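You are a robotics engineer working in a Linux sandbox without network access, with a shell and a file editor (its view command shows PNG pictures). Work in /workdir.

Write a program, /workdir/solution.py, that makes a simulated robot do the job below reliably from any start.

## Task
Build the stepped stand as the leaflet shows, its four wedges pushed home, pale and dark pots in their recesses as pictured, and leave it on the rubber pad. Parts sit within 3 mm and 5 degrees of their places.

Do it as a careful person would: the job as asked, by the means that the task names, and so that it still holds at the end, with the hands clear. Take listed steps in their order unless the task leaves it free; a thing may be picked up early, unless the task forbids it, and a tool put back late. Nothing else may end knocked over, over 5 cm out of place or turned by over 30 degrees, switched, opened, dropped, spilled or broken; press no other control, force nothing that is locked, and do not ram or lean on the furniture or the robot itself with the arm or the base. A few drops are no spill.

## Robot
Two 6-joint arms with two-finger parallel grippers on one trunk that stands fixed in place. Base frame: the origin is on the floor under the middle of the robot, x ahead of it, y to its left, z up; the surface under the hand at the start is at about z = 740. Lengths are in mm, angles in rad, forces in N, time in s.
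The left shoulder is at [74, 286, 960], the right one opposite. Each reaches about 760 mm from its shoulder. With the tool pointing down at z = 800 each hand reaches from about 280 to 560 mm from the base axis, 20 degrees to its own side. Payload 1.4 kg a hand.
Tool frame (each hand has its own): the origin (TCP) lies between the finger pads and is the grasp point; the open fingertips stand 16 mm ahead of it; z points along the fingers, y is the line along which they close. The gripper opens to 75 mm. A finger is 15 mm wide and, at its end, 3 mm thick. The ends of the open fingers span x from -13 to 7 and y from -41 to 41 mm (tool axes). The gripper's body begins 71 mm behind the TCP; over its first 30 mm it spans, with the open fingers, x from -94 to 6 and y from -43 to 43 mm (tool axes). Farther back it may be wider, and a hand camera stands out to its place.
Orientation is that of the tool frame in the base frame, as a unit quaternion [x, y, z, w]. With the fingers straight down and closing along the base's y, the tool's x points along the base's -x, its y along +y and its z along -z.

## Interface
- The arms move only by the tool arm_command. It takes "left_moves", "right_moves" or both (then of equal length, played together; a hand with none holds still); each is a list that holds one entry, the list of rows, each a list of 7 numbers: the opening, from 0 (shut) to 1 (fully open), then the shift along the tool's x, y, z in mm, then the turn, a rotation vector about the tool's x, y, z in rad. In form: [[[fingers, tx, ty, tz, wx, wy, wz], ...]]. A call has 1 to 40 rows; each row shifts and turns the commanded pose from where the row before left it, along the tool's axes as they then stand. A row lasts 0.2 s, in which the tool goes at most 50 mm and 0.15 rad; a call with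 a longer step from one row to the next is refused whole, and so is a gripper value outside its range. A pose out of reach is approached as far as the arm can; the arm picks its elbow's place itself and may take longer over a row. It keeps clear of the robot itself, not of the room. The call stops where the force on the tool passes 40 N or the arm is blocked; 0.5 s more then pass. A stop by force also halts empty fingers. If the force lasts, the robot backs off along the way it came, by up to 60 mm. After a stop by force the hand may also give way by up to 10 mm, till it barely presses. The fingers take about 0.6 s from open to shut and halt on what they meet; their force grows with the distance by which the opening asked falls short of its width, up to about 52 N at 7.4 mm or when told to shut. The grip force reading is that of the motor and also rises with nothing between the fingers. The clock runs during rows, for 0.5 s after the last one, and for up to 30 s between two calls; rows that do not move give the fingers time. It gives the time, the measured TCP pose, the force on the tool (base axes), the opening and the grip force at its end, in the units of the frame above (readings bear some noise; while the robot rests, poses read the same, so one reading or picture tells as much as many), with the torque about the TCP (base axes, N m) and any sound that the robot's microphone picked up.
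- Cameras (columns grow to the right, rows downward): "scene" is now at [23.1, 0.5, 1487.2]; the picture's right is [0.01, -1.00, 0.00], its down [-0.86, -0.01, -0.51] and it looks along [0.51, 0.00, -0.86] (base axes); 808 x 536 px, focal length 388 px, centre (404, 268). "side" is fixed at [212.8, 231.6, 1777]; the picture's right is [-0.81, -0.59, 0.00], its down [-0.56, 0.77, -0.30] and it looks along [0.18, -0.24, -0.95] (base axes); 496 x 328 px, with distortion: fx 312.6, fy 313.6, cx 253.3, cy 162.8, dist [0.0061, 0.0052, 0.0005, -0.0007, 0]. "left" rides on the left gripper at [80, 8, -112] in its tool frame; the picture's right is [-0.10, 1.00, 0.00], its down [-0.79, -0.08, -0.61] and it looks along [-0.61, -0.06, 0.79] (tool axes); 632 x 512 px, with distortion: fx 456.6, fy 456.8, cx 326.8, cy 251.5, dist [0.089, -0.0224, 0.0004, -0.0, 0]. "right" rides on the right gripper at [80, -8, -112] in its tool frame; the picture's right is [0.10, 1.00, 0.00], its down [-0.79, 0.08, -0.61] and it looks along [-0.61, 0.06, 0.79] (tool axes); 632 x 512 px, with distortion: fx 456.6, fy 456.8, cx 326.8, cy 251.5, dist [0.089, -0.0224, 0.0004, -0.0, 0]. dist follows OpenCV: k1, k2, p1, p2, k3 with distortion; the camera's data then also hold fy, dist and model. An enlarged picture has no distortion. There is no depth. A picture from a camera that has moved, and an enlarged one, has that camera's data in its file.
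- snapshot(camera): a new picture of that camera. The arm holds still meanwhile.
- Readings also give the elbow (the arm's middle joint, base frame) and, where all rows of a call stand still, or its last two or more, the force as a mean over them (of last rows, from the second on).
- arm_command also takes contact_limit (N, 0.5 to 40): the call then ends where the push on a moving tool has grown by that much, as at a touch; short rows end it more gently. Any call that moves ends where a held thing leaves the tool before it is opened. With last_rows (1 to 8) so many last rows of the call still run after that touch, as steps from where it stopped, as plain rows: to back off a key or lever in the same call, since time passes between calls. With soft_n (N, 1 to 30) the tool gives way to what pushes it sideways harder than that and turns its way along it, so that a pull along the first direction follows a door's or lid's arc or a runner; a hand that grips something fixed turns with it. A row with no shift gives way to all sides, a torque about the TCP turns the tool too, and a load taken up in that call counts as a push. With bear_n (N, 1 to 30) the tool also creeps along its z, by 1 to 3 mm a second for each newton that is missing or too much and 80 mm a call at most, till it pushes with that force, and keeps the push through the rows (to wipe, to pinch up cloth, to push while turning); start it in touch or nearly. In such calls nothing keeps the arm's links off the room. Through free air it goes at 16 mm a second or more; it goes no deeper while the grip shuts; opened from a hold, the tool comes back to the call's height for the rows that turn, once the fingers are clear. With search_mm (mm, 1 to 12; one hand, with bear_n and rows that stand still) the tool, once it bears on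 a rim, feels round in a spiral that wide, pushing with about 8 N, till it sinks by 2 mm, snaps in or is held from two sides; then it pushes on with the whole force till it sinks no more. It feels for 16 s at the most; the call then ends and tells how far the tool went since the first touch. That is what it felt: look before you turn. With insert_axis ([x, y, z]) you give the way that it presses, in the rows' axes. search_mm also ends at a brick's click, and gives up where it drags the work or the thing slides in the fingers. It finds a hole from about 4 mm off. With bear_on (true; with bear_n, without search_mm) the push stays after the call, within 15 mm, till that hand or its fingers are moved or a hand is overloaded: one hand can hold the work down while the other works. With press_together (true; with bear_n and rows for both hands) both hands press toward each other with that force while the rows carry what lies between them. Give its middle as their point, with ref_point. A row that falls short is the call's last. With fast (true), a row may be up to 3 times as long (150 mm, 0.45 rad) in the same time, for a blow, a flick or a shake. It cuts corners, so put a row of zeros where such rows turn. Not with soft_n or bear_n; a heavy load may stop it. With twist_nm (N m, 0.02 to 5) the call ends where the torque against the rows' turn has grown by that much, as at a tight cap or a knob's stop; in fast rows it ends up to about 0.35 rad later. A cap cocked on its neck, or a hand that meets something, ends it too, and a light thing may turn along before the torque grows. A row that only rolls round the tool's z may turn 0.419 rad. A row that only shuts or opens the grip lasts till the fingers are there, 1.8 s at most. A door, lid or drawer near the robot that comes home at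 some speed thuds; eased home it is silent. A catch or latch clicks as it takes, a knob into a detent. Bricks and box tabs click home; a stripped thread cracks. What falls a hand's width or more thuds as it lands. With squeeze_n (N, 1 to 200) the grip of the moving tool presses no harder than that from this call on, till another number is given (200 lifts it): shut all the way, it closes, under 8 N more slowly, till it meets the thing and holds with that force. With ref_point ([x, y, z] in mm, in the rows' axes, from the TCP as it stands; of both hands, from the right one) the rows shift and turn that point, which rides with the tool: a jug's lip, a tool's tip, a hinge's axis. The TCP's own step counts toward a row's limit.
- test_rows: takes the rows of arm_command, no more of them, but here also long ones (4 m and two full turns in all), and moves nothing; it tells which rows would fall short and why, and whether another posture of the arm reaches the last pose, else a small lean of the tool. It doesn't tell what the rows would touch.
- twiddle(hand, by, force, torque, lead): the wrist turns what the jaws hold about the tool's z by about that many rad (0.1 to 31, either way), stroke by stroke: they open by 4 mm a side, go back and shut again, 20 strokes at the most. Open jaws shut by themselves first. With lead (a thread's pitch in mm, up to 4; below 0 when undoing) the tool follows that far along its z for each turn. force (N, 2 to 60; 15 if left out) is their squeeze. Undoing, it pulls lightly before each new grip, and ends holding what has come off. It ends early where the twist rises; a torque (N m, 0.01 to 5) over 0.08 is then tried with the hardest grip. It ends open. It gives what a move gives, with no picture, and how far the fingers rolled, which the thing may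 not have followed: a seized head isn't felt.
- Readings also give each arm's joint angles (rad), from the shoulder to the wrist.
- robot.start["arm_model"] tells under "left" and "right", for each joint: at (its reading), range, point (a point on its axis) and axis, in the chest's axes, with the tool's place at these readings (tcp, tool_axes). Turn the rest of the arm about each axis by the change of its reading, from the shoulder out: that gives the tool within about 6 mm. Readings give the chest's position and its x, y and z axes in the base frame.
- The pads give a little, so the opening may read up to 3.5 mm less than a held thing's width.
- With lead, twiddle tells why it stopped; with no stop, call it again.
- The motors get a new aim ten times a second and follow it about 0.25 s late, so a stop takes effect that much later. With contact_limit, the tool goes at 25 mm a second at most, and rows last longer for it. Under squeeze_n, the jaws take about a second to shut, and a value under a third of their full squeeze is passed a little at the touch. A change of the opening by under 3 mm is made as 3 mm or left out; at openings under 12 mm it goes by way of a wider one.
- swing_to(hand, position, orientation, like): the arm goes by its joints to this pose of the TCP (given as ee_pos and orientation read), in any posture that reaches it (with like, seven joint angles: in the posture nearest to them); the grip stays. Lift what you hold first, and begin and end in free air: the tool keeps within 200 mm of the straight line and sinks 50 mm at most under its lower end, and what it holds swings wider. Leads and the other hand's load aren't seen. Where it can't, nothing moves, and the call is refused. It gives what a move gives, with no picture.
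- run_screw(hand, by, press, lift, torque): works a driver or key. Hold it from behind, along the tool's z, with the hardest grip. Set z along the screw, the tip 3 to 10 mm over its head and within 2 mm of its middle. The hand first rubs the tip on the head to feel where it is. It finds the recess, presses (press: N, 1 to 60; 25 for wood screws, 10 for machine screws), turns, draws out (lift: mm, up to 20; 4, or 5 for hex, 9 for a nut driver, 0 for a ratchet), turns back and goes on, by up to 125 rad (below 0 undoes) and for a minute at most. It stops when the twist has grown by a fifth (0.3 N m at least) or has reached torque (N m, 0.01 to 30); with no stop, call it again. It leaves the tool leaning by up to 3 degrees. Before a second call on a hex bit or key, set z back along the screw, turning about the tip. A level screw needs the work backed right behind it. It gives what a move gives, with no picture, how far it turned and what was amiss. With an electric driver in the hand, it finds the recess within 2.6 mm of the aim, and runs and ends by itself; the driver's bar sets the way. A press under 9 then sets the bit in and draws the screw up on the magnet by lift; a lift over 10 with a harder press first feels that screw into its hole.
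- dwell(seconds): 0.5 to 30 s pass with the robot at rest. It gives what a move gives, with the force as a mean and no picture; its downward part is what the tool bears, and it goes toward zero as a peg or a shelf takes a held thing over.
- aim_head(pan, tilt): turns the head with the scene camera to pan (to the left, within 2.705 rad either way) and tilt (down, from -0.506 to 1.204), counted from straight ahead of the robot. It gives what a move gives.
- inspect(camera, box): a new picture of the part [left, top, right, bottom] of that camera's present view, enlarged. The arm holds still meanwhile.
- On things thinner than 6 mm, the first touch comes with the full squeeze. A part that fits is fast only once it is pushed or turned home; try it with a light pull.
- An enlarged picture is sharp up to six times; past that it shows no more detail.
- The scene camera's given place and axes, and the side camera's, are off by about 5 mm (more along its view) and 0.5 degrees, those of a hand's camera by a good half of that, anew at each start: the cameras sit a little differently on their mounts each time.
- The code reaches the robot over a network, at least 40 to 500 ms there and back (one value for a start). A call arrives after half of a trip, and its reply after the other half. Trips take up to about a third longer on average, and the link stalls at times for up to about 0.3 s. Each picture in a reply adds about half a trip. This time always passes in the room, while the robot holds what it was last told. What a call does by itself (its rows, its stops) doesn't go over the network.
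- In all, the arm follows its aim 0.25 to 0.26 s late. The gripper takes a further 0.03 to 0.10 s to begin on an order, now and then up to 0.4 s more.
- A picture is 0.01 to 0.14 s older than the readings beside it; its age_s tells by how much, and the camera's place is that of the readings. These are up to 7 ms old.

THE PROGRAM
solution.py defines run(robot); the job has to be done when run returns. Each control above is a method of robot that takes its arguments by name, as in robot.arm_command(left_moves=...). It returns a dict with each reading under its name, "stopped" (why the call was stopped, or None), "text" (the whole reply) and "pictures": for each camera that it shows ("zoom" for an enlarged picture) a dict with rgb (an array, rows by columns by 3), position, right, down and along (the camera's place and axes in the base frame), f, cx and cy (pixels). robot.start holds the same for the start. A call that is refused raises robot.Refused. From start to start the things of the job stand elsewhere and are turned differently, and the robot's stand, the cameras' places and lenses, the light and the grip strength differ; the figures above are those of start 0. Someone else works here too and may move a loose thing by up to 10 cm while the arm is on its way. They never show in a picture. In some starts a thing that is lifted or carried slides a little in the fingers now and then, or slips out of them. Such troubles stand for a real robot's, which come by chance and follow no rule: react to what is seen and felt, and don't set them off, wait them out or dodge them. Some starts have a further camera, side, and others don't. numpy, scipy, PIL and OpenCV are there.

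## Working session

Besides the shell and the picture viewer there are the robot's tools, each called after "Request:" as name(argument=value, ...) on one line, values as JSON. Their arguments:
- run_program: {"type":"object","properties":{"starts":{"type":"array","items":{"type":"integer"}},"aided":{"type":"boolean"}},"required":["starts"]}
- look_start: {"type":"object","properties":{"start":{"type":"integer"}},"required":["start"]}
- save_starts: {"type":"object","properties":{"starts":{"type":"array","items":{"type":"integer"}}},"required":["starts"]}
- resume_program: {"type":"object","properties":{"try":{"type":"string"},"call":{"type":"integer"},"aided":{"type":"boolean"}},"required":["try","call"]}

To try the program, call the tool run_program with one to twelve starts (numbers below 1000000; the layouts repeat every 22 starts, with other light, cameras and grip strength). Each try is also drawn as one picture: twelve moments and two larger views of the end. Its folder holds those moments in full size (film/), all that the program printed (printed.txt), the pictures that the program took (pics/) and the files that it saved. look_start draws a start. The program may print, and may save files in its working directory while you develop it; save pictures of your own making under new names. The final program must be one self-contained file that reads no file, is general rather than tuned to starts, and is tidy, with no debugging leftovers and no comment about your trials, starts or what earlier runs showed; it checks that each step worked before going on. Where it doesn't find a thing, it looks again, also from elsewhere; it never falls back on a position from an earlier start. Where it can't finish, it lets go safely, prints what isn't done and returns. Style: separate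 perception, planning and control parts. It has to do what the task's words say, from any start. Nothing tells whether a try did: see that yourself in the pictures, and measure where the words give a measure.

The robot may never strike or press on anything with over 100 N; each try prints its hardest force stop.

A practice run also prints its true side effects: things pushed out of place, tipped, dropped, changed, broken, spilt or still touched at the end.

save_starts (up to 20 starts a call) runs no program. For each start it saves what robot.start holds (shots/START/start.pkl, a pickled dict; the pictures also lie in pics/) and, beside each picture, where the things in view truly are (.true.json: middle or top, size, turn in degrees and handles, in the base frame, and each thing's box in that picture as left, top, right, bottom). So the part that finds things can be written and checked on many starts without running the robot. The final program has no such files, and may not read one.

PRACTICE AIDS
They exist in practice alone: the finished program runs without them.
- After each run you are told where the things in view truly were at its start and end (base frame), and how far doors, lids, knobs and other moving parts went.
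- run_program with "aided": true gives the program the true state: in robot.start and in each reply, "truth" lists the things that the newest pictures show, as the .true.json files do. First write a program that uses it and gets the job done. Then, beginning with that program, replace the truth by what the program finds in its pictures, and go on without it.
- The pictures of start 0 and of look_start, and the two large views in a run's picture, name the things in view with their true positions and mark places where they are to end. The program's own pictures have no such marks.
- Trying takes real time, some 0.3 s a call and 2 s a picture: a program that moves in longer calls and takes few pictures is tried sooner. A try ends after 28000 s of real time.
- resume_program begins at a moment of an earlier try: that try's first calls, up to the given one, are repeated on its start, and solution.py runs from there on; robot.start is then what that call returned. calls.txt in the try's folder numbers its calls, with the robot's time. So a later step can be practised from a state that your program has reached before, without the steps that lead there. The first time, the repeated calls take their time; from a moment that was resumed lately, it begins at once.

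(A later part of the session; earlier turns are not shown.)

Request:
run_program(starts=[108,109,110,111,112,113,114,115,116,117,118,119], aided=true)

```text
start 108: the program ran to its end; ended at 1599 s after 1081 calls; force stops 0; side effects: none; picture: runs/065_start108/film.png
truly, at the start (base frame, mm): rubber pad top [365.0, -50.0, 744.0], turned -90.0 degrees; stepped side board middle [349.0, -229.0, 847.0], turned 0.0 degrees; stepped side board middle [349.0, -281.0, 847.0], turned 0.0 degrees; tenoned stretcher middle [517.0, 209.0, 746.0], turned -92.0 degrees; tenoned stretcher middle [587.0, 167.0, 746.0], turned -89.0 degrees; wedge middle [520.0, -309.0, 765.0], turned 0.0 degrees; wedge middle [520.0, -343.0, 765.0], turned 0.0 degrees; wedge middle [520.0, -377.0, 765.0], turned 0.0 degrees; wedge middle [520.0, -411.0, 765.0], turned 0.0 degrees; step shelf middle [250.0, 215.0, 745.0], turned -90.0 degrees; pale little pot middle [286.0, -339.0, 768.0], turned -99.0 degrees; dark little pot middle [440.0, -428.0, 768.0], turned 75.0 degrees; step shelf middle [336.0, 214.0, 745.0], turned -91.0 degrees; dark little pot middle [453.0, -349.0, 768.0], turned -58.0 degrees; pale little pot middle [357.0, -444.0, 768.0], turned -79.0 degrees; step shelf middle [438.0, 232.0, 745.0], turned -96.0 degrees
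truly, at the end (base frame, mm): rubber pad top [365.0, -50.0, 744.0], turned -90.0 degrees; stepped side board middle [350.0, -154.0, 847.0], turned 0.0 degrees; stepped side board middle [351.0, 17.0, 846.0], turned 0.0 degrees; tenoned stretcher middle [410.0, -69.0, 772.0], turned -90.0 degrees; tenoned stretcher middle [286.0, -68.0, 772.0], turned -90.0 degrees; wedge middle [286.0, -168.0, 777.0], turned 89.0 degrees; wedge middle [287.0, 32.0, 778.0], turned -89.0 degrees; wedge middle [409.0, -168.0, 778.0], turned -90.0 degrees; wedge middle [410.0, 31.0, 778.0], turned -90.0 degrees; step shelf middle [277.0, -67.0, 807.0], turned -90.0 degrees; pale little pot middle [278.0, -27.0, 835.0], turned 0.0 degrees; dark little pot middle [399.0, -109.0, 899.0], turned 180.0 degrees; step shelf middle [400.0, -69.0, 871.0], turned -90.0 degrees; dark little pot middle [338.0, -28.0, 867.0], turned -90.0 degrees; pale little pot middle [400.0, -29.0, 899.0], turned -1.0 degrees; step shelf middle [338.0, -68.0, 839.0], turned -90.0 degrees
The stand is built.

start 109: the program ran to its end; ended at 146 s after 92 calls; force stops 0; side effects: none; picture: runs/065_start109/film.png
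truly, at the start (base frame, mm): rubber pad top [465.0, -50.0, 744.0], turned -90.0 degrees; stepped side board middle [449.0, -229.0, 847.0], turned 0.0 degrees; stepped side board middle [449.0, -281.0, 847.0], turned 0.0 degrees; tenoned stretcher middle [616.0, 210.0, 746.0], turned -83.0 degrees; tenoned stretcher middle [679.0, 215.0, 746.0], turned -90.0 degrees; wedge middle [620.0, -309.0, 765.0], turned 0.0 degrees; wedge middle [620.0, -343.0, 765.0], turned 0.0 degrees; wedge middle [620.0, -377.0, 765.0], turned 0.0 degrees; wedge middle [620.0, -411.0, 765.0], turned 0.0 degrees; step shelf middle [355.0, 218.0, 745.0], turned -89.0 degrees; pale little pot middle [350.0, -331.0, 768.0], turned 83.0 degrees; dark little pot middle [382.0, -437.0, 768.0], turned -177.0 degrees; step shelf middle [432.0, 222.0, 745.0], turned -90.0 degrees; dark little pot middle [427.0, -347.0, 768.0], turned -118.0 degrees; pale little pot middle [465.0, -441.0, 768.0], turned -66.0 degrees; step shelf middle [530.0, 221.0, 745.0], turned -92.0 degrees
truly, at the end (base frame, mm): rubber pad top [465.0, -50.0, 744.0], turned -90.0 degrees; stepped side board middle [453.0, -152.0, 847.0], turned 0.0 degrees; stepped side board middle [449.0, -281.0, 847.0], turned 0.0 degrees; tenoned stretcher middle [616.0, 210.0, 746.0], turned -83.0 degrees; tenoned stretcher middle [679.0, 215.0, 746.0], turned -90.0 degrees; wedge middle [620.0, -309.0, 765.0], turned 0.0 degrees; wedge middle [620.0, -343.0, 765.0], turned 0.0 degrees; wedge middle [620.0, -377.0, 765.0], turned 0.0 degrees; wedge middle [620.0, -411.0, 765.0], turned 0.0 degrees; step shelf middle [355.0, 218.0, 745.0], turned -89.0 degrees; pale little pot middle [350.0, -331.0, 768.0], turned 83.0 degrees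; dark little pot middle [382.0, -437.0, 768.0], turned -177.0 degrees; step shelf middle [432.0, 222.0, 745.0], turned -90.0 degrees; dark little pot middle [427.0, -347.0, 768.0], turned -118.0 degrees; pale little pot middle [465.0, -441.0, 768.0], turned -66.0 degrees; step shelf middle [530.0, 221.0, 745.0], turned -92.0 degrees
Stopped: the stretcher is out of reach. Not done: the stretchers, the second board, the wedges, the shelves, the sign, the pots, the last check.

start 110: the program ran to its end; ended at 1870 s after 1249 calls; force stops 0; side effects: none; picture: runs/065_start110/film.png
truly, at the start (base frame, mm): rubber pad top [415.0, 0.0, 744.0], turned -90.0 degrees; stepped side board middle [399.0, -179.0, 847.0], turned 0.0 degrees; stepped side board middle [399.0, -231.0, 847.0], turned 0.0 degrees; tenoned stretcher middle [567.0, 265.0, 746.0], turned -90.0 degrees; tenoned stretcher middle [631.0, 211.0, 746.0], turned -91.0 degrees; wedge middle [570.0, -259.0, 765.0], turned 0.0 degrees; wedge middle [570.0, -293.0, 765.0], turned 0.0 degrees; wedge middle [570.0, -327.0, 765.0], turned 0.0 degrees; wedge middle [570.0, -361.0, 765.0], turned 0.0 degrees; step shelf middle [316.0, 274.0, 745.0], turned -95.0 degrees; pale little pot middle [301.0, -360.0, 768.0], turned 123.0 degrees; dark little pot middle [572.0, -185.0, 768.0], turned -32.0 degrees; step shelf middle [403.0, 262.0, 745.0], turned -90.0 degrees; dark little pot middle [383.0, -283.0, 768.0], turned 42.0 degrees; pale little pot middle [461.0, -361.0, 768.0], turned -78.0 degrees; step shelf middle [491.0, 262.0, 745.0], turned -90.0 degrees
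truly, at the end (base frame, mm): rubber pad top [415.0, 0.0, 744.0], turned -90.0 degrees; stepped side board middle [409.0, -106.0, 846.0], turned 3.0 degrees; stepped side board middle [401.0, 65.0, 847.0], turned 3.0 degrees; tenoned stretcher middle [465.0, -18.0, 772.0], turned -87.0 degrees; tenoned stretcher middle [341.0, -24.0, 772.0], turned -87.0 degrees; wedge middle [345.0, -124.0, 778.0], turned 92.0 degrees; wedge middle [336.0, 76.0, 777.0], turned -87.0 degrees; wedge middle [470.0, -117.0, 779.0], turned -87.0 degrees; wedge middle [460.0, 82.0, 778.0], turned -86.0 degrees; step shelf middle [454.0, -19.0, 871.0], turned -87.0 degrees; pale little pot middle [451.0, 22.0, 899.0], turned -177.0 degrees; dark little pot middle [390.0, 19.0, 867.0], turned -87.0 degrees; step shelf middle [330.0, -25.0, 807.0], turned -87.0 degrees; dark little pot middle [332.0, -64.0, 835.0], turned 92.0 degrees; pale little pot middle [329.0, 16.0, 835.0], turned -87.0 degrees; step shelf middle [392.0, -22.0, 839.0], turned -87.0 degrees
The stand is built.

start 111: the program ran to its end; ended at 1769 s after 1166 calls; force stops 0; side effects: none; picture: runs/065_start111/film.png
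truly, at the start (base frame, mm): rubber pad top [415.0, -50.0, 744.0], turned -90.0 degrees; stepped side board middle [399.0, -229.0, 847.0], turned 0.0 degrees; stepped side board middle [399.0, -281.0, 847.0], turned 0.0 degrees; tenoned stretcher middle [571.0, 219.0, 746.0], turned -87.0 degrees; tenoned stretcher middle [628.0, 194.0, 746.0], turned -89.0 degrees; wedge middle [570.0, -309.0, 765.0], turned 0.0 degrees; wedge middle [570.0, -343.0, 765.0], turned 0.0 degrees; wedge middle [570.0, -377.0, 765.0], turned 0.0 degrees; step shelf middle [313.0, 216.0, 745.0], turned -94.0 degrees; pale little pot middle [297.0, -336.0, 768.0], turned -102.0 degrees; dark little pot middle [330.0, -440.0, 768.0], turned -151.0 degrees; step shelf middle [403.0, 212.0, 745.0], turned -90.0 degrees; dark little pot middle [424.0, -422.0, 768.0], turned 95.0 degrees; pale little pot middle [587.0, -215.0, 768.0], turned -46.0 degrees; step shelf middle [500.0, 237.0, 745.0], turned -92.0 degrees; pale little pot middle [666.0, -341.0, 768.0], turned 35.0 degrees
truly, at the end (base frame, mm): rubber pad top [415.0, -50.0, 744.0], turned -90.0 degrees; stepped side board middle [408.0, -159.0, 846.0], turned 2.0 degrees; stepped side board middle [403.0, 12.0, 847.0], turned 2.0 degrees; tenoned stretcher middle [465.0, -71.0, 772.0], turned -88.0 degrees; tenoned stretcher middle [341.0, -75.0, 772.0], turned -88.0 degrees; wedge middle [344.0, -176.0, 779.0], turned 91.0 degrees; wedge middle [337.0, 24.0, 778.0], turned -88.0 degrees; wedge middle [469.0, -171.0, 777.0], turned -88.0 degrees; wedge middle [462.0, 29.0, 779.0], turned -86.0 degrees; step shelf middle [393.0, -74.0, 839.0], turned -88.0 degrees; pale little pot middle [330.0, -36.0, 835.0], turned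 2.0 degrees; dark little pot middle [392.0, -34.0, 867.0], turned -88.0 degrees; step shelf middle [331.0, -77.0, 807.0], turned -88.0 degrees; dark little pot middle [332.0, -117.0, 835.0], turned -178.0 degrees; pale little pot middle [394.0, -113.0, 867.0], turned -88.0 degrees; step shelf middle [455.0, -72.0, 871.0], turned -88.0 degrees
The stand is built.

start 112: the program ran to its end; ended at 2076 s after 1073 calls; force stops 0; side effects: none; picture: runs/065_start112/film.png
truly, at the start (base frame, mm): rubber pad top [415.0, -50.0, 744.0], turned -90.0 degrees; stepped side board middle [400.0, -229.0, 847.0], turned 0.0 degrees; stepped side board middle [400.0, -281.0, 847.0], turned 0.0 degrees; tenoned stretcher middle [574.0, 221.0, 746.0], turned -88.0 degrees; tenoned stretcher middle [629.0, 215.0, 746.0], turned -90.0 degrees; wedge middle [570.0, -309.0, 765.0], turned 0.0 degrees; wedge middle [570.0, -343.0, 765.0], turned 0.0 degrees; wedge middle [570.0, -377.0, 765.0], turned 0.0 degrees; wedge middle [570.0, -411.0, 765.0], turned 0.0 degrees; step shelf middle [305.0, 221.0, 745.0], turned -93.0 degrees; pale little pot middle [590.0, -215.0, 768.0], turned -18.0 degrees; dark little pot middle [302.0, -388.0, 768.0], turned -105.0 degrees; step shelf middle [407.0, 222.0, 745.0], turned -94.0 degrees; dark little pot middle [380.0, -382.0, 768.0], turned -25.0 degrees; pale little pot middle [414.0, -464.0, 768.0], turned 93.0 degrees; step shelf middle [491.0, 212.0, 745.0], turned -90.0 degrees
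truly, at the end (base frame, mm): rubber pad top [415.0, -50.0, 744.0], turned -90.0 degrees; stepped side board middle [404.0, -150.0, 847.0], turned 1.0 degrees; stepped side board middle [401.0, 21.0, 846.0], turned 1.0 degrees; tenoned stretcher middle [463.0, -64.0, 772.0], turned -89.0 degrees; tenoned stretcher middle [338.0, -66.0, 772.0], turned -89.0 degrees; wedge middle [340.0, -166.0, 779.0], turned 90.0 degrees; wedge middle [337.0, 34.0, 777.0], turned -88.0 degrees; wedge middle [464.0, -163.0, 778.0], turned -89.0 degrees; wedge middle [461.0, 36.0, 777.0], turned -88.0 degrees; step shelf middle [329.0, -66.0, 807.0], turned -89.0 degrees; pale little pot middle [392.0, -104.0, 867.0], turned -89.0 degrees; dark little pot middle [390.0, -23.0, 867.0], turned 1.0 degrees; step shelf middle [452.0, -63.0, 871.0], turned -89.0 degrees; dark little pot middle [330.0, -106.0, 835.0], turned 1.0 degrees; pale little pot middle [451.0, -22.0, 899.0], turned -179.0 degrees; step shelf middle [391.0, -64.0, 839.0], turned -89.0 degrees
The stand is built.

start 113: the program ran to its end; ended at 2261 s after 1702 calls; force stops 0; side effects: none; picture: runs/065_start113/film.png
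truly, at the start (base frame, mm): rubber pad top [315.0, -100.0, 744.0], turned -90.0 degrees; stepped side board middle [300.0, -279.0, 847.0], turned 0.0 degrees; stepped side board middle [300.0, -331.0, 847.0], turned 0.0 degrees; tenoned stretcher middle [468.0, 171.0, 746.0], turned -89.0 degrees; tenoned stretcher middle [570.0, 92.0, 746.0], turned -90.0 degrees; wedge middle [470.0, -359.0, 765.0], turned 0.0 degrees; wedge middle [470.0, -393.0, 765.0], turned 0.0 degrees; wedge middle [470.0, -427.0, 765.0], turned 0.0 degrees; wedge middle [470.0, -461.0, 765.0], turned 0.0 degrees; step shelf middle [210.0, 168.0, 745.0], turned -89.0 degrees; pale little pot middle [278.0, -419.0, 768.0], turned -81.0 degrees; dark little pot middle [204.0, -498.0, 768.0], turned 30.0 degrees; step shelf middle [303.0, 163.0, 745.0], turned -94.0 degrees; dark little pot middle [383.0, -411.0, 768.0], turned 62.0 degrees; pale little pot middle [380.0, -508.0, 768.0], turned 32.0 degrees; step shelf middle [391.0, 162.0, 745.0], turned -90.0 degrees
truly, at the end (base frame, mm): stepped side board middle [313.0, -198.0, 847.0], turned 3.0 degrees; stepped side board middle [305.0, -27.0, 846.0], turned 3.0 degrees; tenoned stretcher middle [369.0, -109.0, 772.0], turned -87.0 degrees; tenoned stretcher middle [245.0, -115.0, 772.0], turned -87.0 degrees; wedge middle [250.0, -215.0, 777.0], turned 93.0 degrees; wedge middle [240.0, -16.0, 779.0], turned -87.0 degrees; wedge middle [374.0, -209.0, 779.0], turned -87.0 degrees; wedge middle [364.0, -10.0, 778.0], turned -87.0 degrees; step shelf middle [359.0, -110.0, 871.0], turned -87.0 degrees; pale little pot middle [232.0, -75.0, 835.0], turned -88.0 degrees; dark little pot middle [204.0, -498.0, 768.0], turned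 30.0 degrees; step shelf middle [234.0, -115.0, 807.0], turned -88.0 degrees; dark little pot middle [235.0, -155.0, 835.0], turned 92.0 degrees; pale little pot middle [357.0, -71.0, 899.0], turned 93.0 degrees; step shelf middle [296.0, -113.0, 839.0], turned -88.0 degrees; pale little pot middle [298.0, -154.0, 867.0], turned 91.0 degrees
Stopped: the right arm was stopped: out of reach. Not done: the pots, the last check.

start 114: the program ran to its end; ended at 1843 s after 1218 calls; force stops 0; side effects: none; picture: runs/065_start114/film.png
truly, at the start (base frame, mm): rubber pad top [415.0, 0.0, 744.0], turned -90.0 degrees; stepped side board middle [399.0, -179.0, 847.0], turned 0.0 degrees; stepped side board middle [399.0, -231.0, 847.0], turned 0.0 degrees; tenoned stretcher middle [576.0, 254.0, 746.0], turned -89.0 degrees; tenoned stretcher middle [626.0, 274.0, 746.0], turned -90.0 degrees; wedge middle [570.0, -259.0, 765.0], turned 0.0 degrees; wedge middle [570.0, -293.0, 765.0], turned 0.0 degrees; wedge middle [570.0, -327.0, 765.0], turned 0.0 degrees; wedge middle [570.0, -361.0, 765.0], turned 0.0 degrees; step shelf middle [313.0, 268.0, 745.0], turned -90.0 degrees; pale little pot middle [377.0, -361.0, 768.0], turned 75.0 degrees; dark little pot middle [287.0, -316.0, 768.0], turned 53.0 degrees; step shelf middle [409.0, 265.0, 745.0], turned -93.0 degrees; dark little pot middle [582.0, -157.0, 768.0], turned -27.0 degrees; pale little pot middle [710.0, -237.0, 768.0], turned -124.0 degrees; step shelf middle [498.0, 277.0, 745.0], turned -89.0 degrees
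truly, at the end (base frame, mm): rubber pad top [415.0, 0.0, 744.0], turned -90.0 degrees; stepped side board middle [408.0, -107.0, 847.0], turned 0.0 degrees; stepped side board middle [407.0, 65.0, 847.0], turned 1.0 degrees; tenoned stretcher middle [468.0, -20.0, 772.0], turned -89.0 degrees; tenoned stretcher middle [344.0, -22.0, 772.0], turned -89.0 degrees; wedge middle [345.0, -122.0, 778.0], turned 90.0 degrees; wedge middle [343.0, 78.0, 778.0], turned -89.0 degrees; wedge middle [469.0, -120.0, 778.0], turned -90.0 degrees; wedge middle [467.0, 80.0, 778.0], turned -89.0 degrees; step shelf middle [334.0, -21.0, 807.0], turned -89.0 degrees; pale little pot middle [334.0, 19.0, 835.0], turned 91.0 degrees; dark little pot middle [395.0, 19.0, 867.0], turned 90.0 degrees; step shelf middle [395.0, -22.0, 839.0], turned -90.0 degrees; dark little pot middle [457.0, -61.0, 899.0], turned -90.0 degrees; pale little pot middle [456.0, 20.0, 899.0], turned -89.0 degrees; step shelf middle [457.0, -21.0, 871.0], turned -90.0 degrees
The stand is built.

start 115: the program ran to its end; ended at 1724 s after 1093 calls; force stops 0; side effects: none; picture: runs/065_start115/film.png
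truly, at the start (base frame, mm): rubber pad top [365.0, -50.0, 744.0], turned -90.0 degrees; stepped side board middle [349.0, -229.0, 847.0], turned 0.0 degrees; stepped side board middle [349.0, -281.0, 847.0], turned 0.0 degrees; tenoned stretcher middle [523.0, 224.0, 746.0], turned -87.0 degrees; tenoned stretcher middle [589.0, 195.0, 746.0], turned -89.0 degrees; wedge middle [520.0, -309.0, 765.0], turned 0.0 degrees; wedge middle [520.0, -343.0, 765.0], turned 0.0 degrees; wedge middle [520.0, -377.0, 765.0], turned 0.0 degrees; wedge middle [520.0, -411.0, 765.0], turned 0.0 degrees; step shelf middle [272.0, 215.0, 745.0], turned -89.0 degrees; pale little pot middle [517.0, -240.0, 768.0], turned -29.0 degrees; dark little pot middle [264.0, -463.0, 768.0], turned 173.0 degrees; step shelf middle [360.0, 223.0, 745.0], turned -89.0 degrees; dark little pot middle [639.0, -312.0, 768.0], turned -27.0 degrees; pale little pot middle [387.0, -395.0, 768.0], turned -32.0 degrees; step shelf middle [441.0, 212.0, 745.0], turned -90.0 degrees
truly, at the end (base frame, mm): rubber pad top [365.0, -50.0, 744.0], turned -90.0 degrees; stepped side board middle [332.0, -153.0, 847.0], turned -5.0 degrees; stepped side board middle [348.0, 17.0, 847.0], turned -5.0 degrees; tenoned stretcher middle [399.0, -74.0, 772.0], turned -95.0 degrees; tenoned stretcher middle [275.0, -63.0, 772.0], turned -95.0 degrees; wedge middle [266.0, -162.0, 778.0], turned 84.0 degrees; wedge middle [284.0, 37.0, 778.0], turned -95.0 degrees; wedge middle [390.0, -173.0, 777.0], turned -95.0 degrees; wedge middle [408.0, 26.0, 778.0], turned -93.0 degrees; step shelf middle [266.0, -62.0, 807.0], turned -95.0 degrees; pale little pot middle [324.0, -106.0, 867.0], turned -95.0 degrees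; dark little pot middle [386.0, -112.0, 899.0], turned -96.0 degrees; step shelf middle [389.0, -72.0, 871.0], turned -95.0 degrees; dark little pot middle [330.0, -27.0, 867.0], turned -5.0 degrees; pale little pot middle [269.0, -22.0, 835.0], turned -5.0 degrees; step shelf middle [328.0, -67.0, 839.0], turned -95.0 degrees
The stand is built.

start 116: the program ran to its end; ended at 1715 s after 1059 calls; force stops 0; side effects: none; picture: runs/065_start116/film.png
truly, at the start (base frame, mm): rubber pad top [365.0, 0.0, 744.0], turned -90.0 degrees; stepped side board middle [349.0, -179.0, 847.0], turned 0.0 degrees; stepped side board middle [349.0, -231.0, 847.0], turned 0.0 degrees; tenoned stretcher middle [522.0, 248.0, 746.0], turned -87.0 degrees; tenoned stretcher middle [577.0, 299.0, 746.0], turned -91.0 degrees; wedge middle [520.0, -259.0, 765.0], turned 0.0 degrees; wedge middle [520.0, -293.0, 765.0], turned 0.0 degrees; wedge middle [520.0, -327.0, 765.0], turned 0.0 degrees; wedge middle [520.0, -361.0, 765.0], turned 0.0 degrees; step shelf middle [246.0, 261.0, 745.0], turned -91.0 degrees; pale little pot middle [549.0, -188.0, 768.0], turned -72.0 degrees; dark little pot middle [262.0, -300.0, 768.0], turned 67.0 degrees; step shelf middle [353.0, 260.0, 745.0], turned -91.0 degrees; dark little pot middle [613.0, -289.0, 768.0], turned 17.0 degrees; pale little pot middle [358.0, -325.0, 768.0], turned -67.0 degrees; step shelf middle [442.0, 291.0, 745.0], turned -96.0 degrees
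truly, at the end (base frame, mm): stepped side board middle [352.0, -94.0, 847.0], turned -1.0 degrees; stepped side board middle [355.0, 78.0, 847.0], turned -1.0 degrees; tenoned stretcher middle [413.0, -9.0, 772.0], turned -91.0 degrees; tenoned stretcher middle [289.0, -7.0, 772.0], turned -91.0 degrees; wedge middle [291.0, 93.0, 777.0], turned -90.0 degrees; wedge middle [412.0, -109.0, 777.0], turned -91.0 degrees; wedge middle [415.0, 91.0, 779.0], turned -90.0 degrees; step shelf middle [403.0, -8.0, 871.0], turned -91.0 degrees; pale little pot middle [403.0, 32.0, 899.0], turned -91.0 degrees; dark little pot middle [341.0, 32.0, 867.0], turned -1.0 degrees; step shelf middle [341.0, -8.0, 839.0], turned -91.0 degrees; dark little pot middle [277.0, -47.0, 835.0], turned -1.0 degrees; pale little pot middle [339.0, -48.0, 867.0], turned -91.0 degrees; step shelf middle [279.0, -7.0, 807.0], turned 89.0 degrees; pale little pot middle [280.0, 34.0, 835.0], turned -1.0 degrees; dark little pot middle [402.0, -48.0, 899.0], turned 179.0 degrees
The stand is built.

start 117: the program ran to its end; ended at 1762 s after 1092 calls; force stops 0; side effects: none; picture: runs/065_start117/film.png
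truly, at the start (base frame, mm): rubber pad top [415.0, 0.0, 744.0], turned -90.0 degrees; stepped side board middle [399.0, -179.0, 847.0], turned 0.0 degrees; stepped side board middle [399.0, -231.0, 847.0], turned 0.0 degrees; tenoned stretcher middle [567.0, 265.0, 746.0], turned -90.0 degrees; tenoned stretcher middle [621.0, 272.0, 746.0], turned -93.0 degrees; wedge middle [570.0, -259.0, 765.0], turned 0.0 degrees; wedge middle [570.0, -293.0, 765.0], turned 0.0 degrees; wedge middle [570.0, -327.0, 765.0], turned 0.0 degrees; wedge middle [570.0, -361.0, 765.0], turned 0.0 degrees; step shelf middle [315.0, 262.0, 745.0], turned -90.0 degrees; pale little pot middle [307.0, -285.0, 768.0], turned -104.0 degrees; dark little pot middle [319.0, -389.0, 768.0], turned -15.0 degrees; step shelf middle [403.0, 262.0, 745.0], turned -90.0 degrees; dark little pot middle [389.0, -309.0, 768.0], turned -79.0 degrees; pale little pot middle [571.0, -187.0, 768.0], turned 27.0 degrees; step shelf middle [485.0, 274.0, 745.0], turned -94.0 degrees
truly, at the end (base frame, mm): stepped side board middle [404.0, -104.0, 847.0], turned 1.0 degrees; stepped side board middle [403.0, 67.0, 847.0], turned 1.0 degrees; tenoned stretcher middle [463.0, -18.0, 772.0], turned -89.0 degrees; tenoned stretcher middle [339.0, -19.0, 772.0], turned -89.0 degrees; wedge middle [340.0, -119.0, 778.0], turned 89.0 degrees; wedge middle [338.0, 81.0, 777.0], turned -89.0 degrees; wedge middle [464.0, -118.0, 778.0], turned -89.0 degrees; wedge middle [462.0, 82.0, 780.0], turned -89.0 degrees; step shelf middle [329.0, -20.0, 807.0], turned -89.0 degrees; pale little pot middle [392.0, -59.0, 867.0], turned -89.0 degrees; dark little pot middle [452.0, -58.0, 899.0], turned 90.0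 degrees; step shelf middle [392.0, -19.0, 839.0], turned -90.0 degrees; dark little pot middle [391.0, 21.0, 867.0], turned -89.0 degrees; pale little pot middle [329.0, 20.0, 835.0], turned 1.0 degrees; step shelf middle [453.0, -18.0, 871.0], turned -90.0 degrees; pale little pot middle [452.0, 22.0, 899.0], turned 1.0 degrees
The stand is built.

start 118: the program ran to its end; ended at 2100 s after 1130 calls; force stops 0; side effects: none; picture: runs/065_start118/film.png
truly, at the start (base frame, mm): rubber pad top [415.0, 0.0, 744.0], turned -90.0 degrees; stepped side board middle [399.0, -179.0, 847.0], turned 0.0 degrees; stepped side board middle [399.0, -231.0, 847.0], turned 0.0 degrees; tenoned stretcher middle [569.0, 252.0, 746.0], turned -88.0 degrees; tenoned stretcher middle [629.0, 254.0, 746.0], turned -90.0 degrees; wedge middle [570.0, -259.0, 765.0], turned 0.0 degrees; wedge middle [570.0, -293.0, 765.0], turned 0.0 degrees; wedge middle [570.0, -327.0, 765.0], turned 0.0 degrees; wedge middle [570.0, -361.0, 765.0], turned 0.0 degrees; step shelf middle [314.0, 260.0, 745.0], turned -90.0 degrees; pale little pot middle [323.0, -298.0, 768.0], turned 44.0 degrees; dark little pot middle [317.0, -396.0, 768.0], turned -92.0 degrees; step shelf middle [414.0, 266.0, 745.0], turned -90.0 degrees; dark little pot middle [429.0, -301.0, 768.0], turned -67.0 degrees; pale little pot middle [394.0, -383.0, 768.0], turned -77.0 degrees; step shelf middle [498.0, 261.0, 745.0], turned -88.0 degrees
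truly, at the end (base frame, mm): rubber pad top [415.0, 0.0, 744.0], turned -90.0 degrees; stepped side board middle [405.0, -100.0, 846.0], turned 0.0 degrees; stepped side board middle [403.0, 71.0, 847.0], turned 0.0 degrees; tenoned stretcher middle [463.0, -14.0, 772.0], turned -90.0 degrees; tenoned stretcher middle [339.0, -15.0, 772.0], turned -90.0 degrees; wedge middle [340.0, -115.0, 779.0], turned 89.0 degrees; wedge middle [339.0, 85.0, 777.0], turned -90.0 degrees; wedge middle [464.0, -114.0, 777.0], turned -90.0 degrees; wedge middle [463.0, 86.0, 779.0], turned -89.0 degrees; step shelf middle [453.0, -14.0, 871.0], turned -89.0 degrees; pale little pot middle [330.0, 26.0, 835.0], turned 91.0 degrees; dark little pot middle [392.0, 25.0, 867.0], turned 1.0 degrees; step shelf middle [330.0, -14.0, 807.0], turned -89.0 degrees; dark little pot middle [331.0, -55.0, 835.0], turned -90.0 degrees; pale little pot middle [452.0, 27.0, 899.0], turned 0.0 degrees; step shelf middle [392.0, -15.0, 839.0], turned -89.0 degrees
The stand is built.

start 119: the program ran to its end; ended at 1680 s after 1171 calls; force stops 0; side effects: none; picture: runs/065_start119/film.png
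truly, at the start (base frame, mm): rubber pad top [365.0, -50.0, 744.0], turned -90.0 degrees; stepped side board middle [349.0, -229.0, 847.0], turned 0.0 degrees; stepped side board middle [349.0, -281.0, 847.0], turned 0.0 degrees; tenoned stretcher middle [518.0, 220.0, 746.0], turned -89.0 degrees; tenoned stretcher middle [587.0, 158.0, 746.0], turned -87.0 degrees; wedge middle [520.0, -309.0, 765.0], turned 0.0 degrees; wedge middle [520.0, -343.0, 765.0], turned 0.0 degrees; wedge middle [520.0, -377.0, 765.0], turned 0.0 degrees; wedge middle [520.0, -411.0, 765.0], turned 0.0 degrees; step shelf middle [277.0, 212.0, 745.0], turned -90.0 degrees; pale little pot middle [331.0, -331.0, 768.0], turned -9.0 degrees; dark little pot middle [239.0, -341.0, 768.0], turned -83.0 degrees; step shelf middle [358.0, 210.0, 745.0], turned -87.0 degrees; dark little pot middle [587.0, -359.0, 768.0], turned -89.0 degrees; pale little pot middle [408.0, -434.0, 768.0], turned 117.0 degrees; step shelf middle [443.0, 223.0, 745.0], turned -89.0 degrees
truly, at the end (base frame, mm): rubber pad top [365.0, -50.0, 744.0], turned -90.0 degrees; stepped side board middle [351.0, -159.0, 847.0], turned 1.0 degrees; stepped side board middle [350.0, 12.0, 847.0], turned 1.0 degrees; tenoned stretcher middle [410.0, -73.0, 772.0], turned -89.0 degrees; tenoned stretcher middle [286.0, -74.0, 772.0], turned -89.0 degrees; wedge middle [287.0, -174.0, 779.0], turned 89.0 degrees; wedge middle [285.0, 26.0, 778.0], turned -89.0 degrees; wedge middle [411.0, -173.0, 777.0], turned -90.0 degrees; wedge middle [409.0, 27.0, 778.0], turned -88.0 degrees; step shelf middle [338.0, -74.0, 839.0], turned -89.0 degrees; pale little pot middle [275.0, -35.0, 835.0], turned 1.0 degrees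; dark little pot middle [277.0, -115.0, 835.0], turned 1.0 degrees; step shelf middle [400.0, -73.0, 871.0], turned -89.0 degrees; dark little pot middle [338.0, -35.0, 867.0], turned -89.0 degrees; pale little pot middle [399.0, -33.0, 899.0], turned -180.0 degrees; step shelf middle [276.0, -75.0, 807.0], turned -89.0 degrees
The stand is built.
```

```bash
cd /workdir
python3 tools/score.py 065 2>&1 | cut -c1-170 | head -14; grep -H "TROUBLE" runs/065_start*/log.txt | sed 's/runs\/065_start//; s/\/log.txt:/ /; s/ [0-9]*s\] NOTE TROUBLE//; s/ \[[ 0-9-]*\.[0-9 ].*//' | cut -c1-70 | tr '\n' '|'; echo; grep END runs/065_start109/log.txt | sed 's/  */ /g; s/.*END//' | cut -c1-60 | tr '\n' '|'
```

```text
065_start108 span 171 str . . | wed 1,0,-2.5 0,0,-1.5 -0,1,-1.5 -1,-0,-1.5 | she . . . | sig  | pot 2,1,-0.5 . . .
065_start109 span 129 str far far | wed far far far far | she far far far | sig  | pot far far far far
065_start110 span 171 str . . | wed -0,-1,-1.5 0,-0,-2.5 1,1,-0.5 0,-0,-1.5 | she . . . | sig  | pot . . . .
065_start111 span 171 str . . | wed -1,-1,-1.5 1,1,-2.5 -0,1,-0.5 | she . . . | sig  | pot . . . . .
065_start112 span 171 str . . | wed 0,-0,-0.5 1,-0,-2.5 0,0,-1.5 1,-1,-2.5 | she . . . | sig  | pot . . . .
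065_start113 span 171 str . . | wed 1,0,-2.5 0,-0,-0.5 1,1,-0.5 0,-0,-1.5 | she . . . | sig  | pot . far . . .
065_start114 span 172 str . . | wed 1,-1,-1.5 1,-1,-1.5 1,1,-1.5 1,1,-1.5 | she . . . | sig  | pot . . . .
065_start115 span 171 str . . | wed -0,-1,-1.5 -1,-1,-1.5 0,0,-2.5 -1,-0,-1.5 | she . . . | sig  | pot . . . .
065_start116 span 172 str . . | wed 0,-0,-2.5 1,0,-2.5 0,0,-0.5 | she . . . | sig  | pot . . . . . .
065_start117 span 171 str . . | wed 0,-0,-1.5 -0,-0,-2.5 0,0,-1.5 -0,0,0.5 | she . . . | sig  | pot . . . . .
065_start118 span 171 str . . | wed -1,0,-0.5 1,0,-2.5 -1,-0,-2.5 1,-0,-0.5 | she . . . | sig  | pot . . . .
065_start119 span 171 str . . | wed 0,-0,-0.5 -0,-0,-1.5 0,0,-2.5 -0,0,-1.5 | she . . . | sig  | pot . . . .
108 [856 the pot went astray|109 [60 the stretcher went astray|109 [74 a place is out of reach|109 [80 the stretcher is out of reach|109 [83 the stretcher is out of reach|109 [86 the stretcher is out of reach|110 [924 the sign went astray|113 [1082 the sign does not go into its place|113 [1260 the sign does not go into its place|113 [1395 the sign does not go into its place|113 [1546 the pot went astray|113 [1650 the right arm was stopped: out of reach|113 [1662 the right arm was stopped: out of reach|113 [1674 the right arm was stopped: out of reach|113 [1686 the right arm was stopped: out of reach|113 [1700 the right arm was stopped: out of reach|114 [916 the sign does not go into its place|115 [289 the wedge has slid aside|117 [740 the shelf went astray|
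 pad [465.7 -55.9 744. ] [-0. -0. -0.]| table [465.7 -55.9 744. ] [-0. -0. -0.]| rack [ 451.2 -260.9 740. ] [-0. 0. -0.]| sign holder [641.3 -56. 740. ] [ 0. -0. -0.1]| leaflet [729. 42.7 740. ] [-0. -0. 2.9]| board [ 450.4 -286.9 745. ] [-0. 0. -0.2]| board [ 453.1 -157. 744.4] [-0.1 0.4 -0.1]| shelf [355.9 212.5 740. ] [ 0. -0. 0.7]| shelf [433.3 216.1 740. ] [ 0. -0. -0.]| shelf [531.4 215.7 740. ] [ 0. -0. -2.4]| stretcher [680.5 209.1 746. ] [ 0. -0. -0.1]| stretcher [616.9 203.6 746.1] [ 0. -0. 7.2]| pot [ 427.8 -352.8 740. ] [ 0. -0. -27.8]| pot [ 351.2 -337. 740. ] [ 0. 0. -7.2]| pot [ 382.8 -442.4 740. ] [-0. 0. 2.6]| pot [ 552.9 -432.6 740. ] [-0. 0. 22.4]| pot [ 466. -446.3 740. ] [-0. 0. 24.]| pot [ 719.7 -373.4 740. ] [ 0. -0. -31.7]| sign [641.6 -56. 745. ] [ 0. -0.5 -0. ]|
```

```bash
cd /workdir && grep -n "out of reach," runs/065_start113/log.txt | sed 's/  */ /g' | cut -c1-330 | head -6; cat tools/fake.py | head -40; cat src/b_kin.py | sed -n 1,75p
```

```text
3290:[1649 2171s] r 5 at [ 202.6 -485.6 833.3] miss [ 1.5 1.6 -27.8] F [-0.1 0.1 0.8] o 69.80 right hand out of reach, approached as far as the arm can: row 1 (row 1: the arm would meet the robot's body; short by 5.0 mm and 0.0 rad)
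3327:[1661 2191s] r 5 at [ 203.6 -484.5 833.3] miss [ 0.2 0.5 -27.8] F [ 0.8 -0.3 0.3] o 69.80 right hand out of reach, approached as far as the arm can: row 1 (row 1: the arm would meet the robot's body; short by 6.0 mm and 0.0 rad)
3364:[1673 2212s] r 5 at [ 205.8 -483.1 831.8] miss [ -1.8 -1.3 -26.3] F [-0.8 -0.2 0.4] o 69.80 right hand out of reach, approached as far as the arm can: row 1 (row 1: the arm would meet the robot's body; short by 6.0 mm and 0.0 rad)
3401:[1685 2232s] r 5 at [ 204.3 -484.6 832.5] miss [ -0.5 0. -27. ] F [0.9 0.2 0.5] o 69.80 right hand out of reach, approached as far as the arm can: row 1 (row 1: the arm would meet the robot's body; short by 5.0 mm and 0.0 rad)
3442:[1699 2254s] r 5 at [ 204.1 -484.1 832.4] miss [ -0.3 -0.7 -26.9] F [1. 1. 0.7] o 69.80 right hand out of reach, approached as far as the arm can: row 1 (row 1: the arm would meet the robot's body; short by 6.0 mm and 0.0 rad)
from scene import *
LAY=pickle.load(open('/workdir/tools/layouts.pkl','rb'))
class FakeRobot:
    def __init__(s,st): s.start=pickle.load(open('/workdir/shots/%d/start.pkl'%st,'rb'))
def put(arm,T):
    arm.q=arm.posture(T); arm.read=arm.kin.forward(arm.q); arm.calibration.follow(arm.q,arm.read); arm.refresh()
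def fake(st):
    job=Job(FakeRobot(st)); w=job.world; L=LAY[st]; p=L['p']; S=truth_scene(st)
    w.set_pad(pose((*p,744)))
    w.parts+=[Body('board',BOARD,b.T) for b in S['board']]+[Body('shelf',SHELF,T) for _,T in L['sh']]+[Body('stretcher',STRETCHER,T) for _,T in L['sr']]+[Body('pot',POT,T) for _,T in L['po']]
    w.parts+=[Body('wedge',WEDGE,b.T) for b in S['wedge']]+[Body('sign',SIGN,pose((p[0]+175,p[1],745)))]
    w.fixtures+=[Body('rack',RACK,pose((p[0]-16,p[1]-205,740))),Body('wh',WEDGE_HOLDER,pose((p[0]+155,p[1]-310,740))),Body('sh',SIGN_HOLDER,pose((p[0]+175,p[1],740))),Body('leaflet',LEAFLET,pose((p[0]+255,p[1]+30,740)))]
    for a in job.rig.arms: put(a,job.hands.rest_pose(a))
    return job
def frame(job,off):
    w=job.world; S=w.pad.T@pose((*off,0))
    for b,s in zip(w.of(BOARD),(-1,1)): b.T=S@pose(Y*s*BOARD_Y)
    for b,x in zip(w.of(STRETCHER),MORTISE_X): b.T=S@pose((x,0,27))
    return S


# ---------------------------------------------------------------- the arms' kinematics

class Kinematics:
    """Closed-form kinematics of one arm: a yaw joint, three pitch joints and a two-joint wrist."""

    def __init__(self, model, chest):
        keep = [0, 1, 3, 4, 5, 6]
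        self.at = np.array(model["at"])[keep]
        self.limits = np.array(model["range"])[keep]
        self.points = np.array(model["point"])[keep] + chest
        self.axes = np.array([unit(model["axis"][i]) for i in keep])
        u, _, vt = np.linalg.svd(np.array(model["tool_axes"]).T)
        self.home = pose(np.array(model["tcp"]) + chest, u @ vt)
        p, a = self.points, self.axes
        wrist = p[4] + a[4] * ((p[5] - p[4]) @ a[4])
        self.wrist_in_tool = apply(inv(self.home), wrist)
        self.base = p[0]
        out = np.cross(a[1], Z)
        self.shoulder = np.array([(p[1] - p[0]) @ out, p[1][2]])
        self.lengths = [np.linalg.norm(v) for v in (p[2] - p[1], p[3] - p[2], wrist - p[3])]
        self.bend = math.atan2((p[3] - p[2]) @ out, (p[3] - p[2])[2]) - self.at[1] - self.at[2]
        self.signs = np.sign([a[0][2], a[4] @ out, -a[5] @ self.home[:3, 2]])

    def frames(self, q):
        """The motion of each link from the model's posture to posture q."""
        T, result = np.eye(4), []
        for p, a, angle in zip(self.points, self.axes, np.asarray(q) - self.at):
            R = rot(a * angle)
            T = T @ pose(p - R @ p, R)
            result.append(T)
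        return result

    def forward(self, q):
        return self.frames(q)[-1] @ self.home

    def jacobian(self, q):
        frames = self.frames(q)
        tcp = (frames[-1] @ self.home)[:3, 3]
        axes = np.array([T[:3, :3] @ a for T, a in zip(frames, self.axes)])
        places = np.array([apply(T, p) for T, p in zip(frames, self.points)])
        return np.vstack([np.cross(axes, tcp - places).T, axes.T])

    def inverse(self, T):
        """Joint angles for a tool pose, or None where it is too far or too near."""
        wrist = apply(T, self.wrist_in_tool)
        dx, dy = wrist[:2] - self.base[:2]
        heading = math.atan2(dy, dx)
        out = np.array([math.cos(heading), math.sin(heading), 0.0])
        side = np.array([-out[1], out[0], 0.0])
        z = T[:3, 2]
        pitch = math.atan2(z @ out, z[2]) % (2 * math.pi)
        upper, fore, drop = self.lengths
        r = math.hypot(dx, dy) - self.shoulder[0] - drop * math.sin(pitch)
        h = wrist[2] - self.shoulder[1] - drop * math.cos(pitch)
        c = (r * r + h * h - upper ** 2 - fore ** 2) / (2 * upper * fore)
        if abs(c) >= 1:
            return None
        elbow = math.acos(c)
        q2 = math.atan2(r, h) - math.atan2(fore * math.sin(elbow), upper + fore * c)
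        q3 = elbow - self.bend
        swing = math.asin(max(-1.0, min(1.0, z @ side)))
        back = math.cos(pitch) * out - math.sin(pitch) * Z
        roll = math.atan2(np.cross(back, T[:3, 0]) @ z, back @ T[:3, 0])
        return np.array([self.signs[0] * heading, q2, q3, pitch - q2 - q3,
                         math.pi / 2 + self.signs[1] * swing, -self.signs[2] * roll])

    def slack(self, q):
        """How far, in rad, a posture keeps from the joints' ends; below 0 if there is none."""
        if q is None:
            return -1.0
        straight = 0.35 * (q[2] + self.bend - 0.1)
        return float(min((q - self.limits[:, 0]).min(), (self.limits[:, 1] - q).min(), straight))
```

```bash
cd /workdir && ls && wc -l src/*.py && cat tools/build.sh && tools/build.sh && python3 tools/unused.py solution.py | tail -20; python3 tools/attrs.py solution.py | tail; awk 'length>125' solution.py | wc -l; wc solution.py
```

```text
exp
old
pics
runs
shots
solution.py
src
start0
tools
    84 src/a_geom.py
   145 src/b_kin.py
   219 src/c_shapes.py
   283 src/d_vision.py
    61 src/e_find.py
   266 src/f_eyes.py
    87 src/f_frame.py
   160 src/g_plan.py
   189 src/g_ways.py
   201 src/h_arm.py
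   303 src/i_hands.py
   339 src/i_scout.py
   420 src/j_job.py
  2757 total
#!/bin/sh
# build.sh [dev [extra files]] : solution.py from src (with the development harness if "dev")
cd /workdir
if [ "$1" = dev ]; then shift; cat src/*.py exp/state.py exp/debug.py "$@" > solution.py; else python3 tools/final.py > solution.py; fi
python3 -m py_compile solution.py && rm -rf __pycache__
unused []
undefined []
1
  2738  15913 132537 solution.py
```

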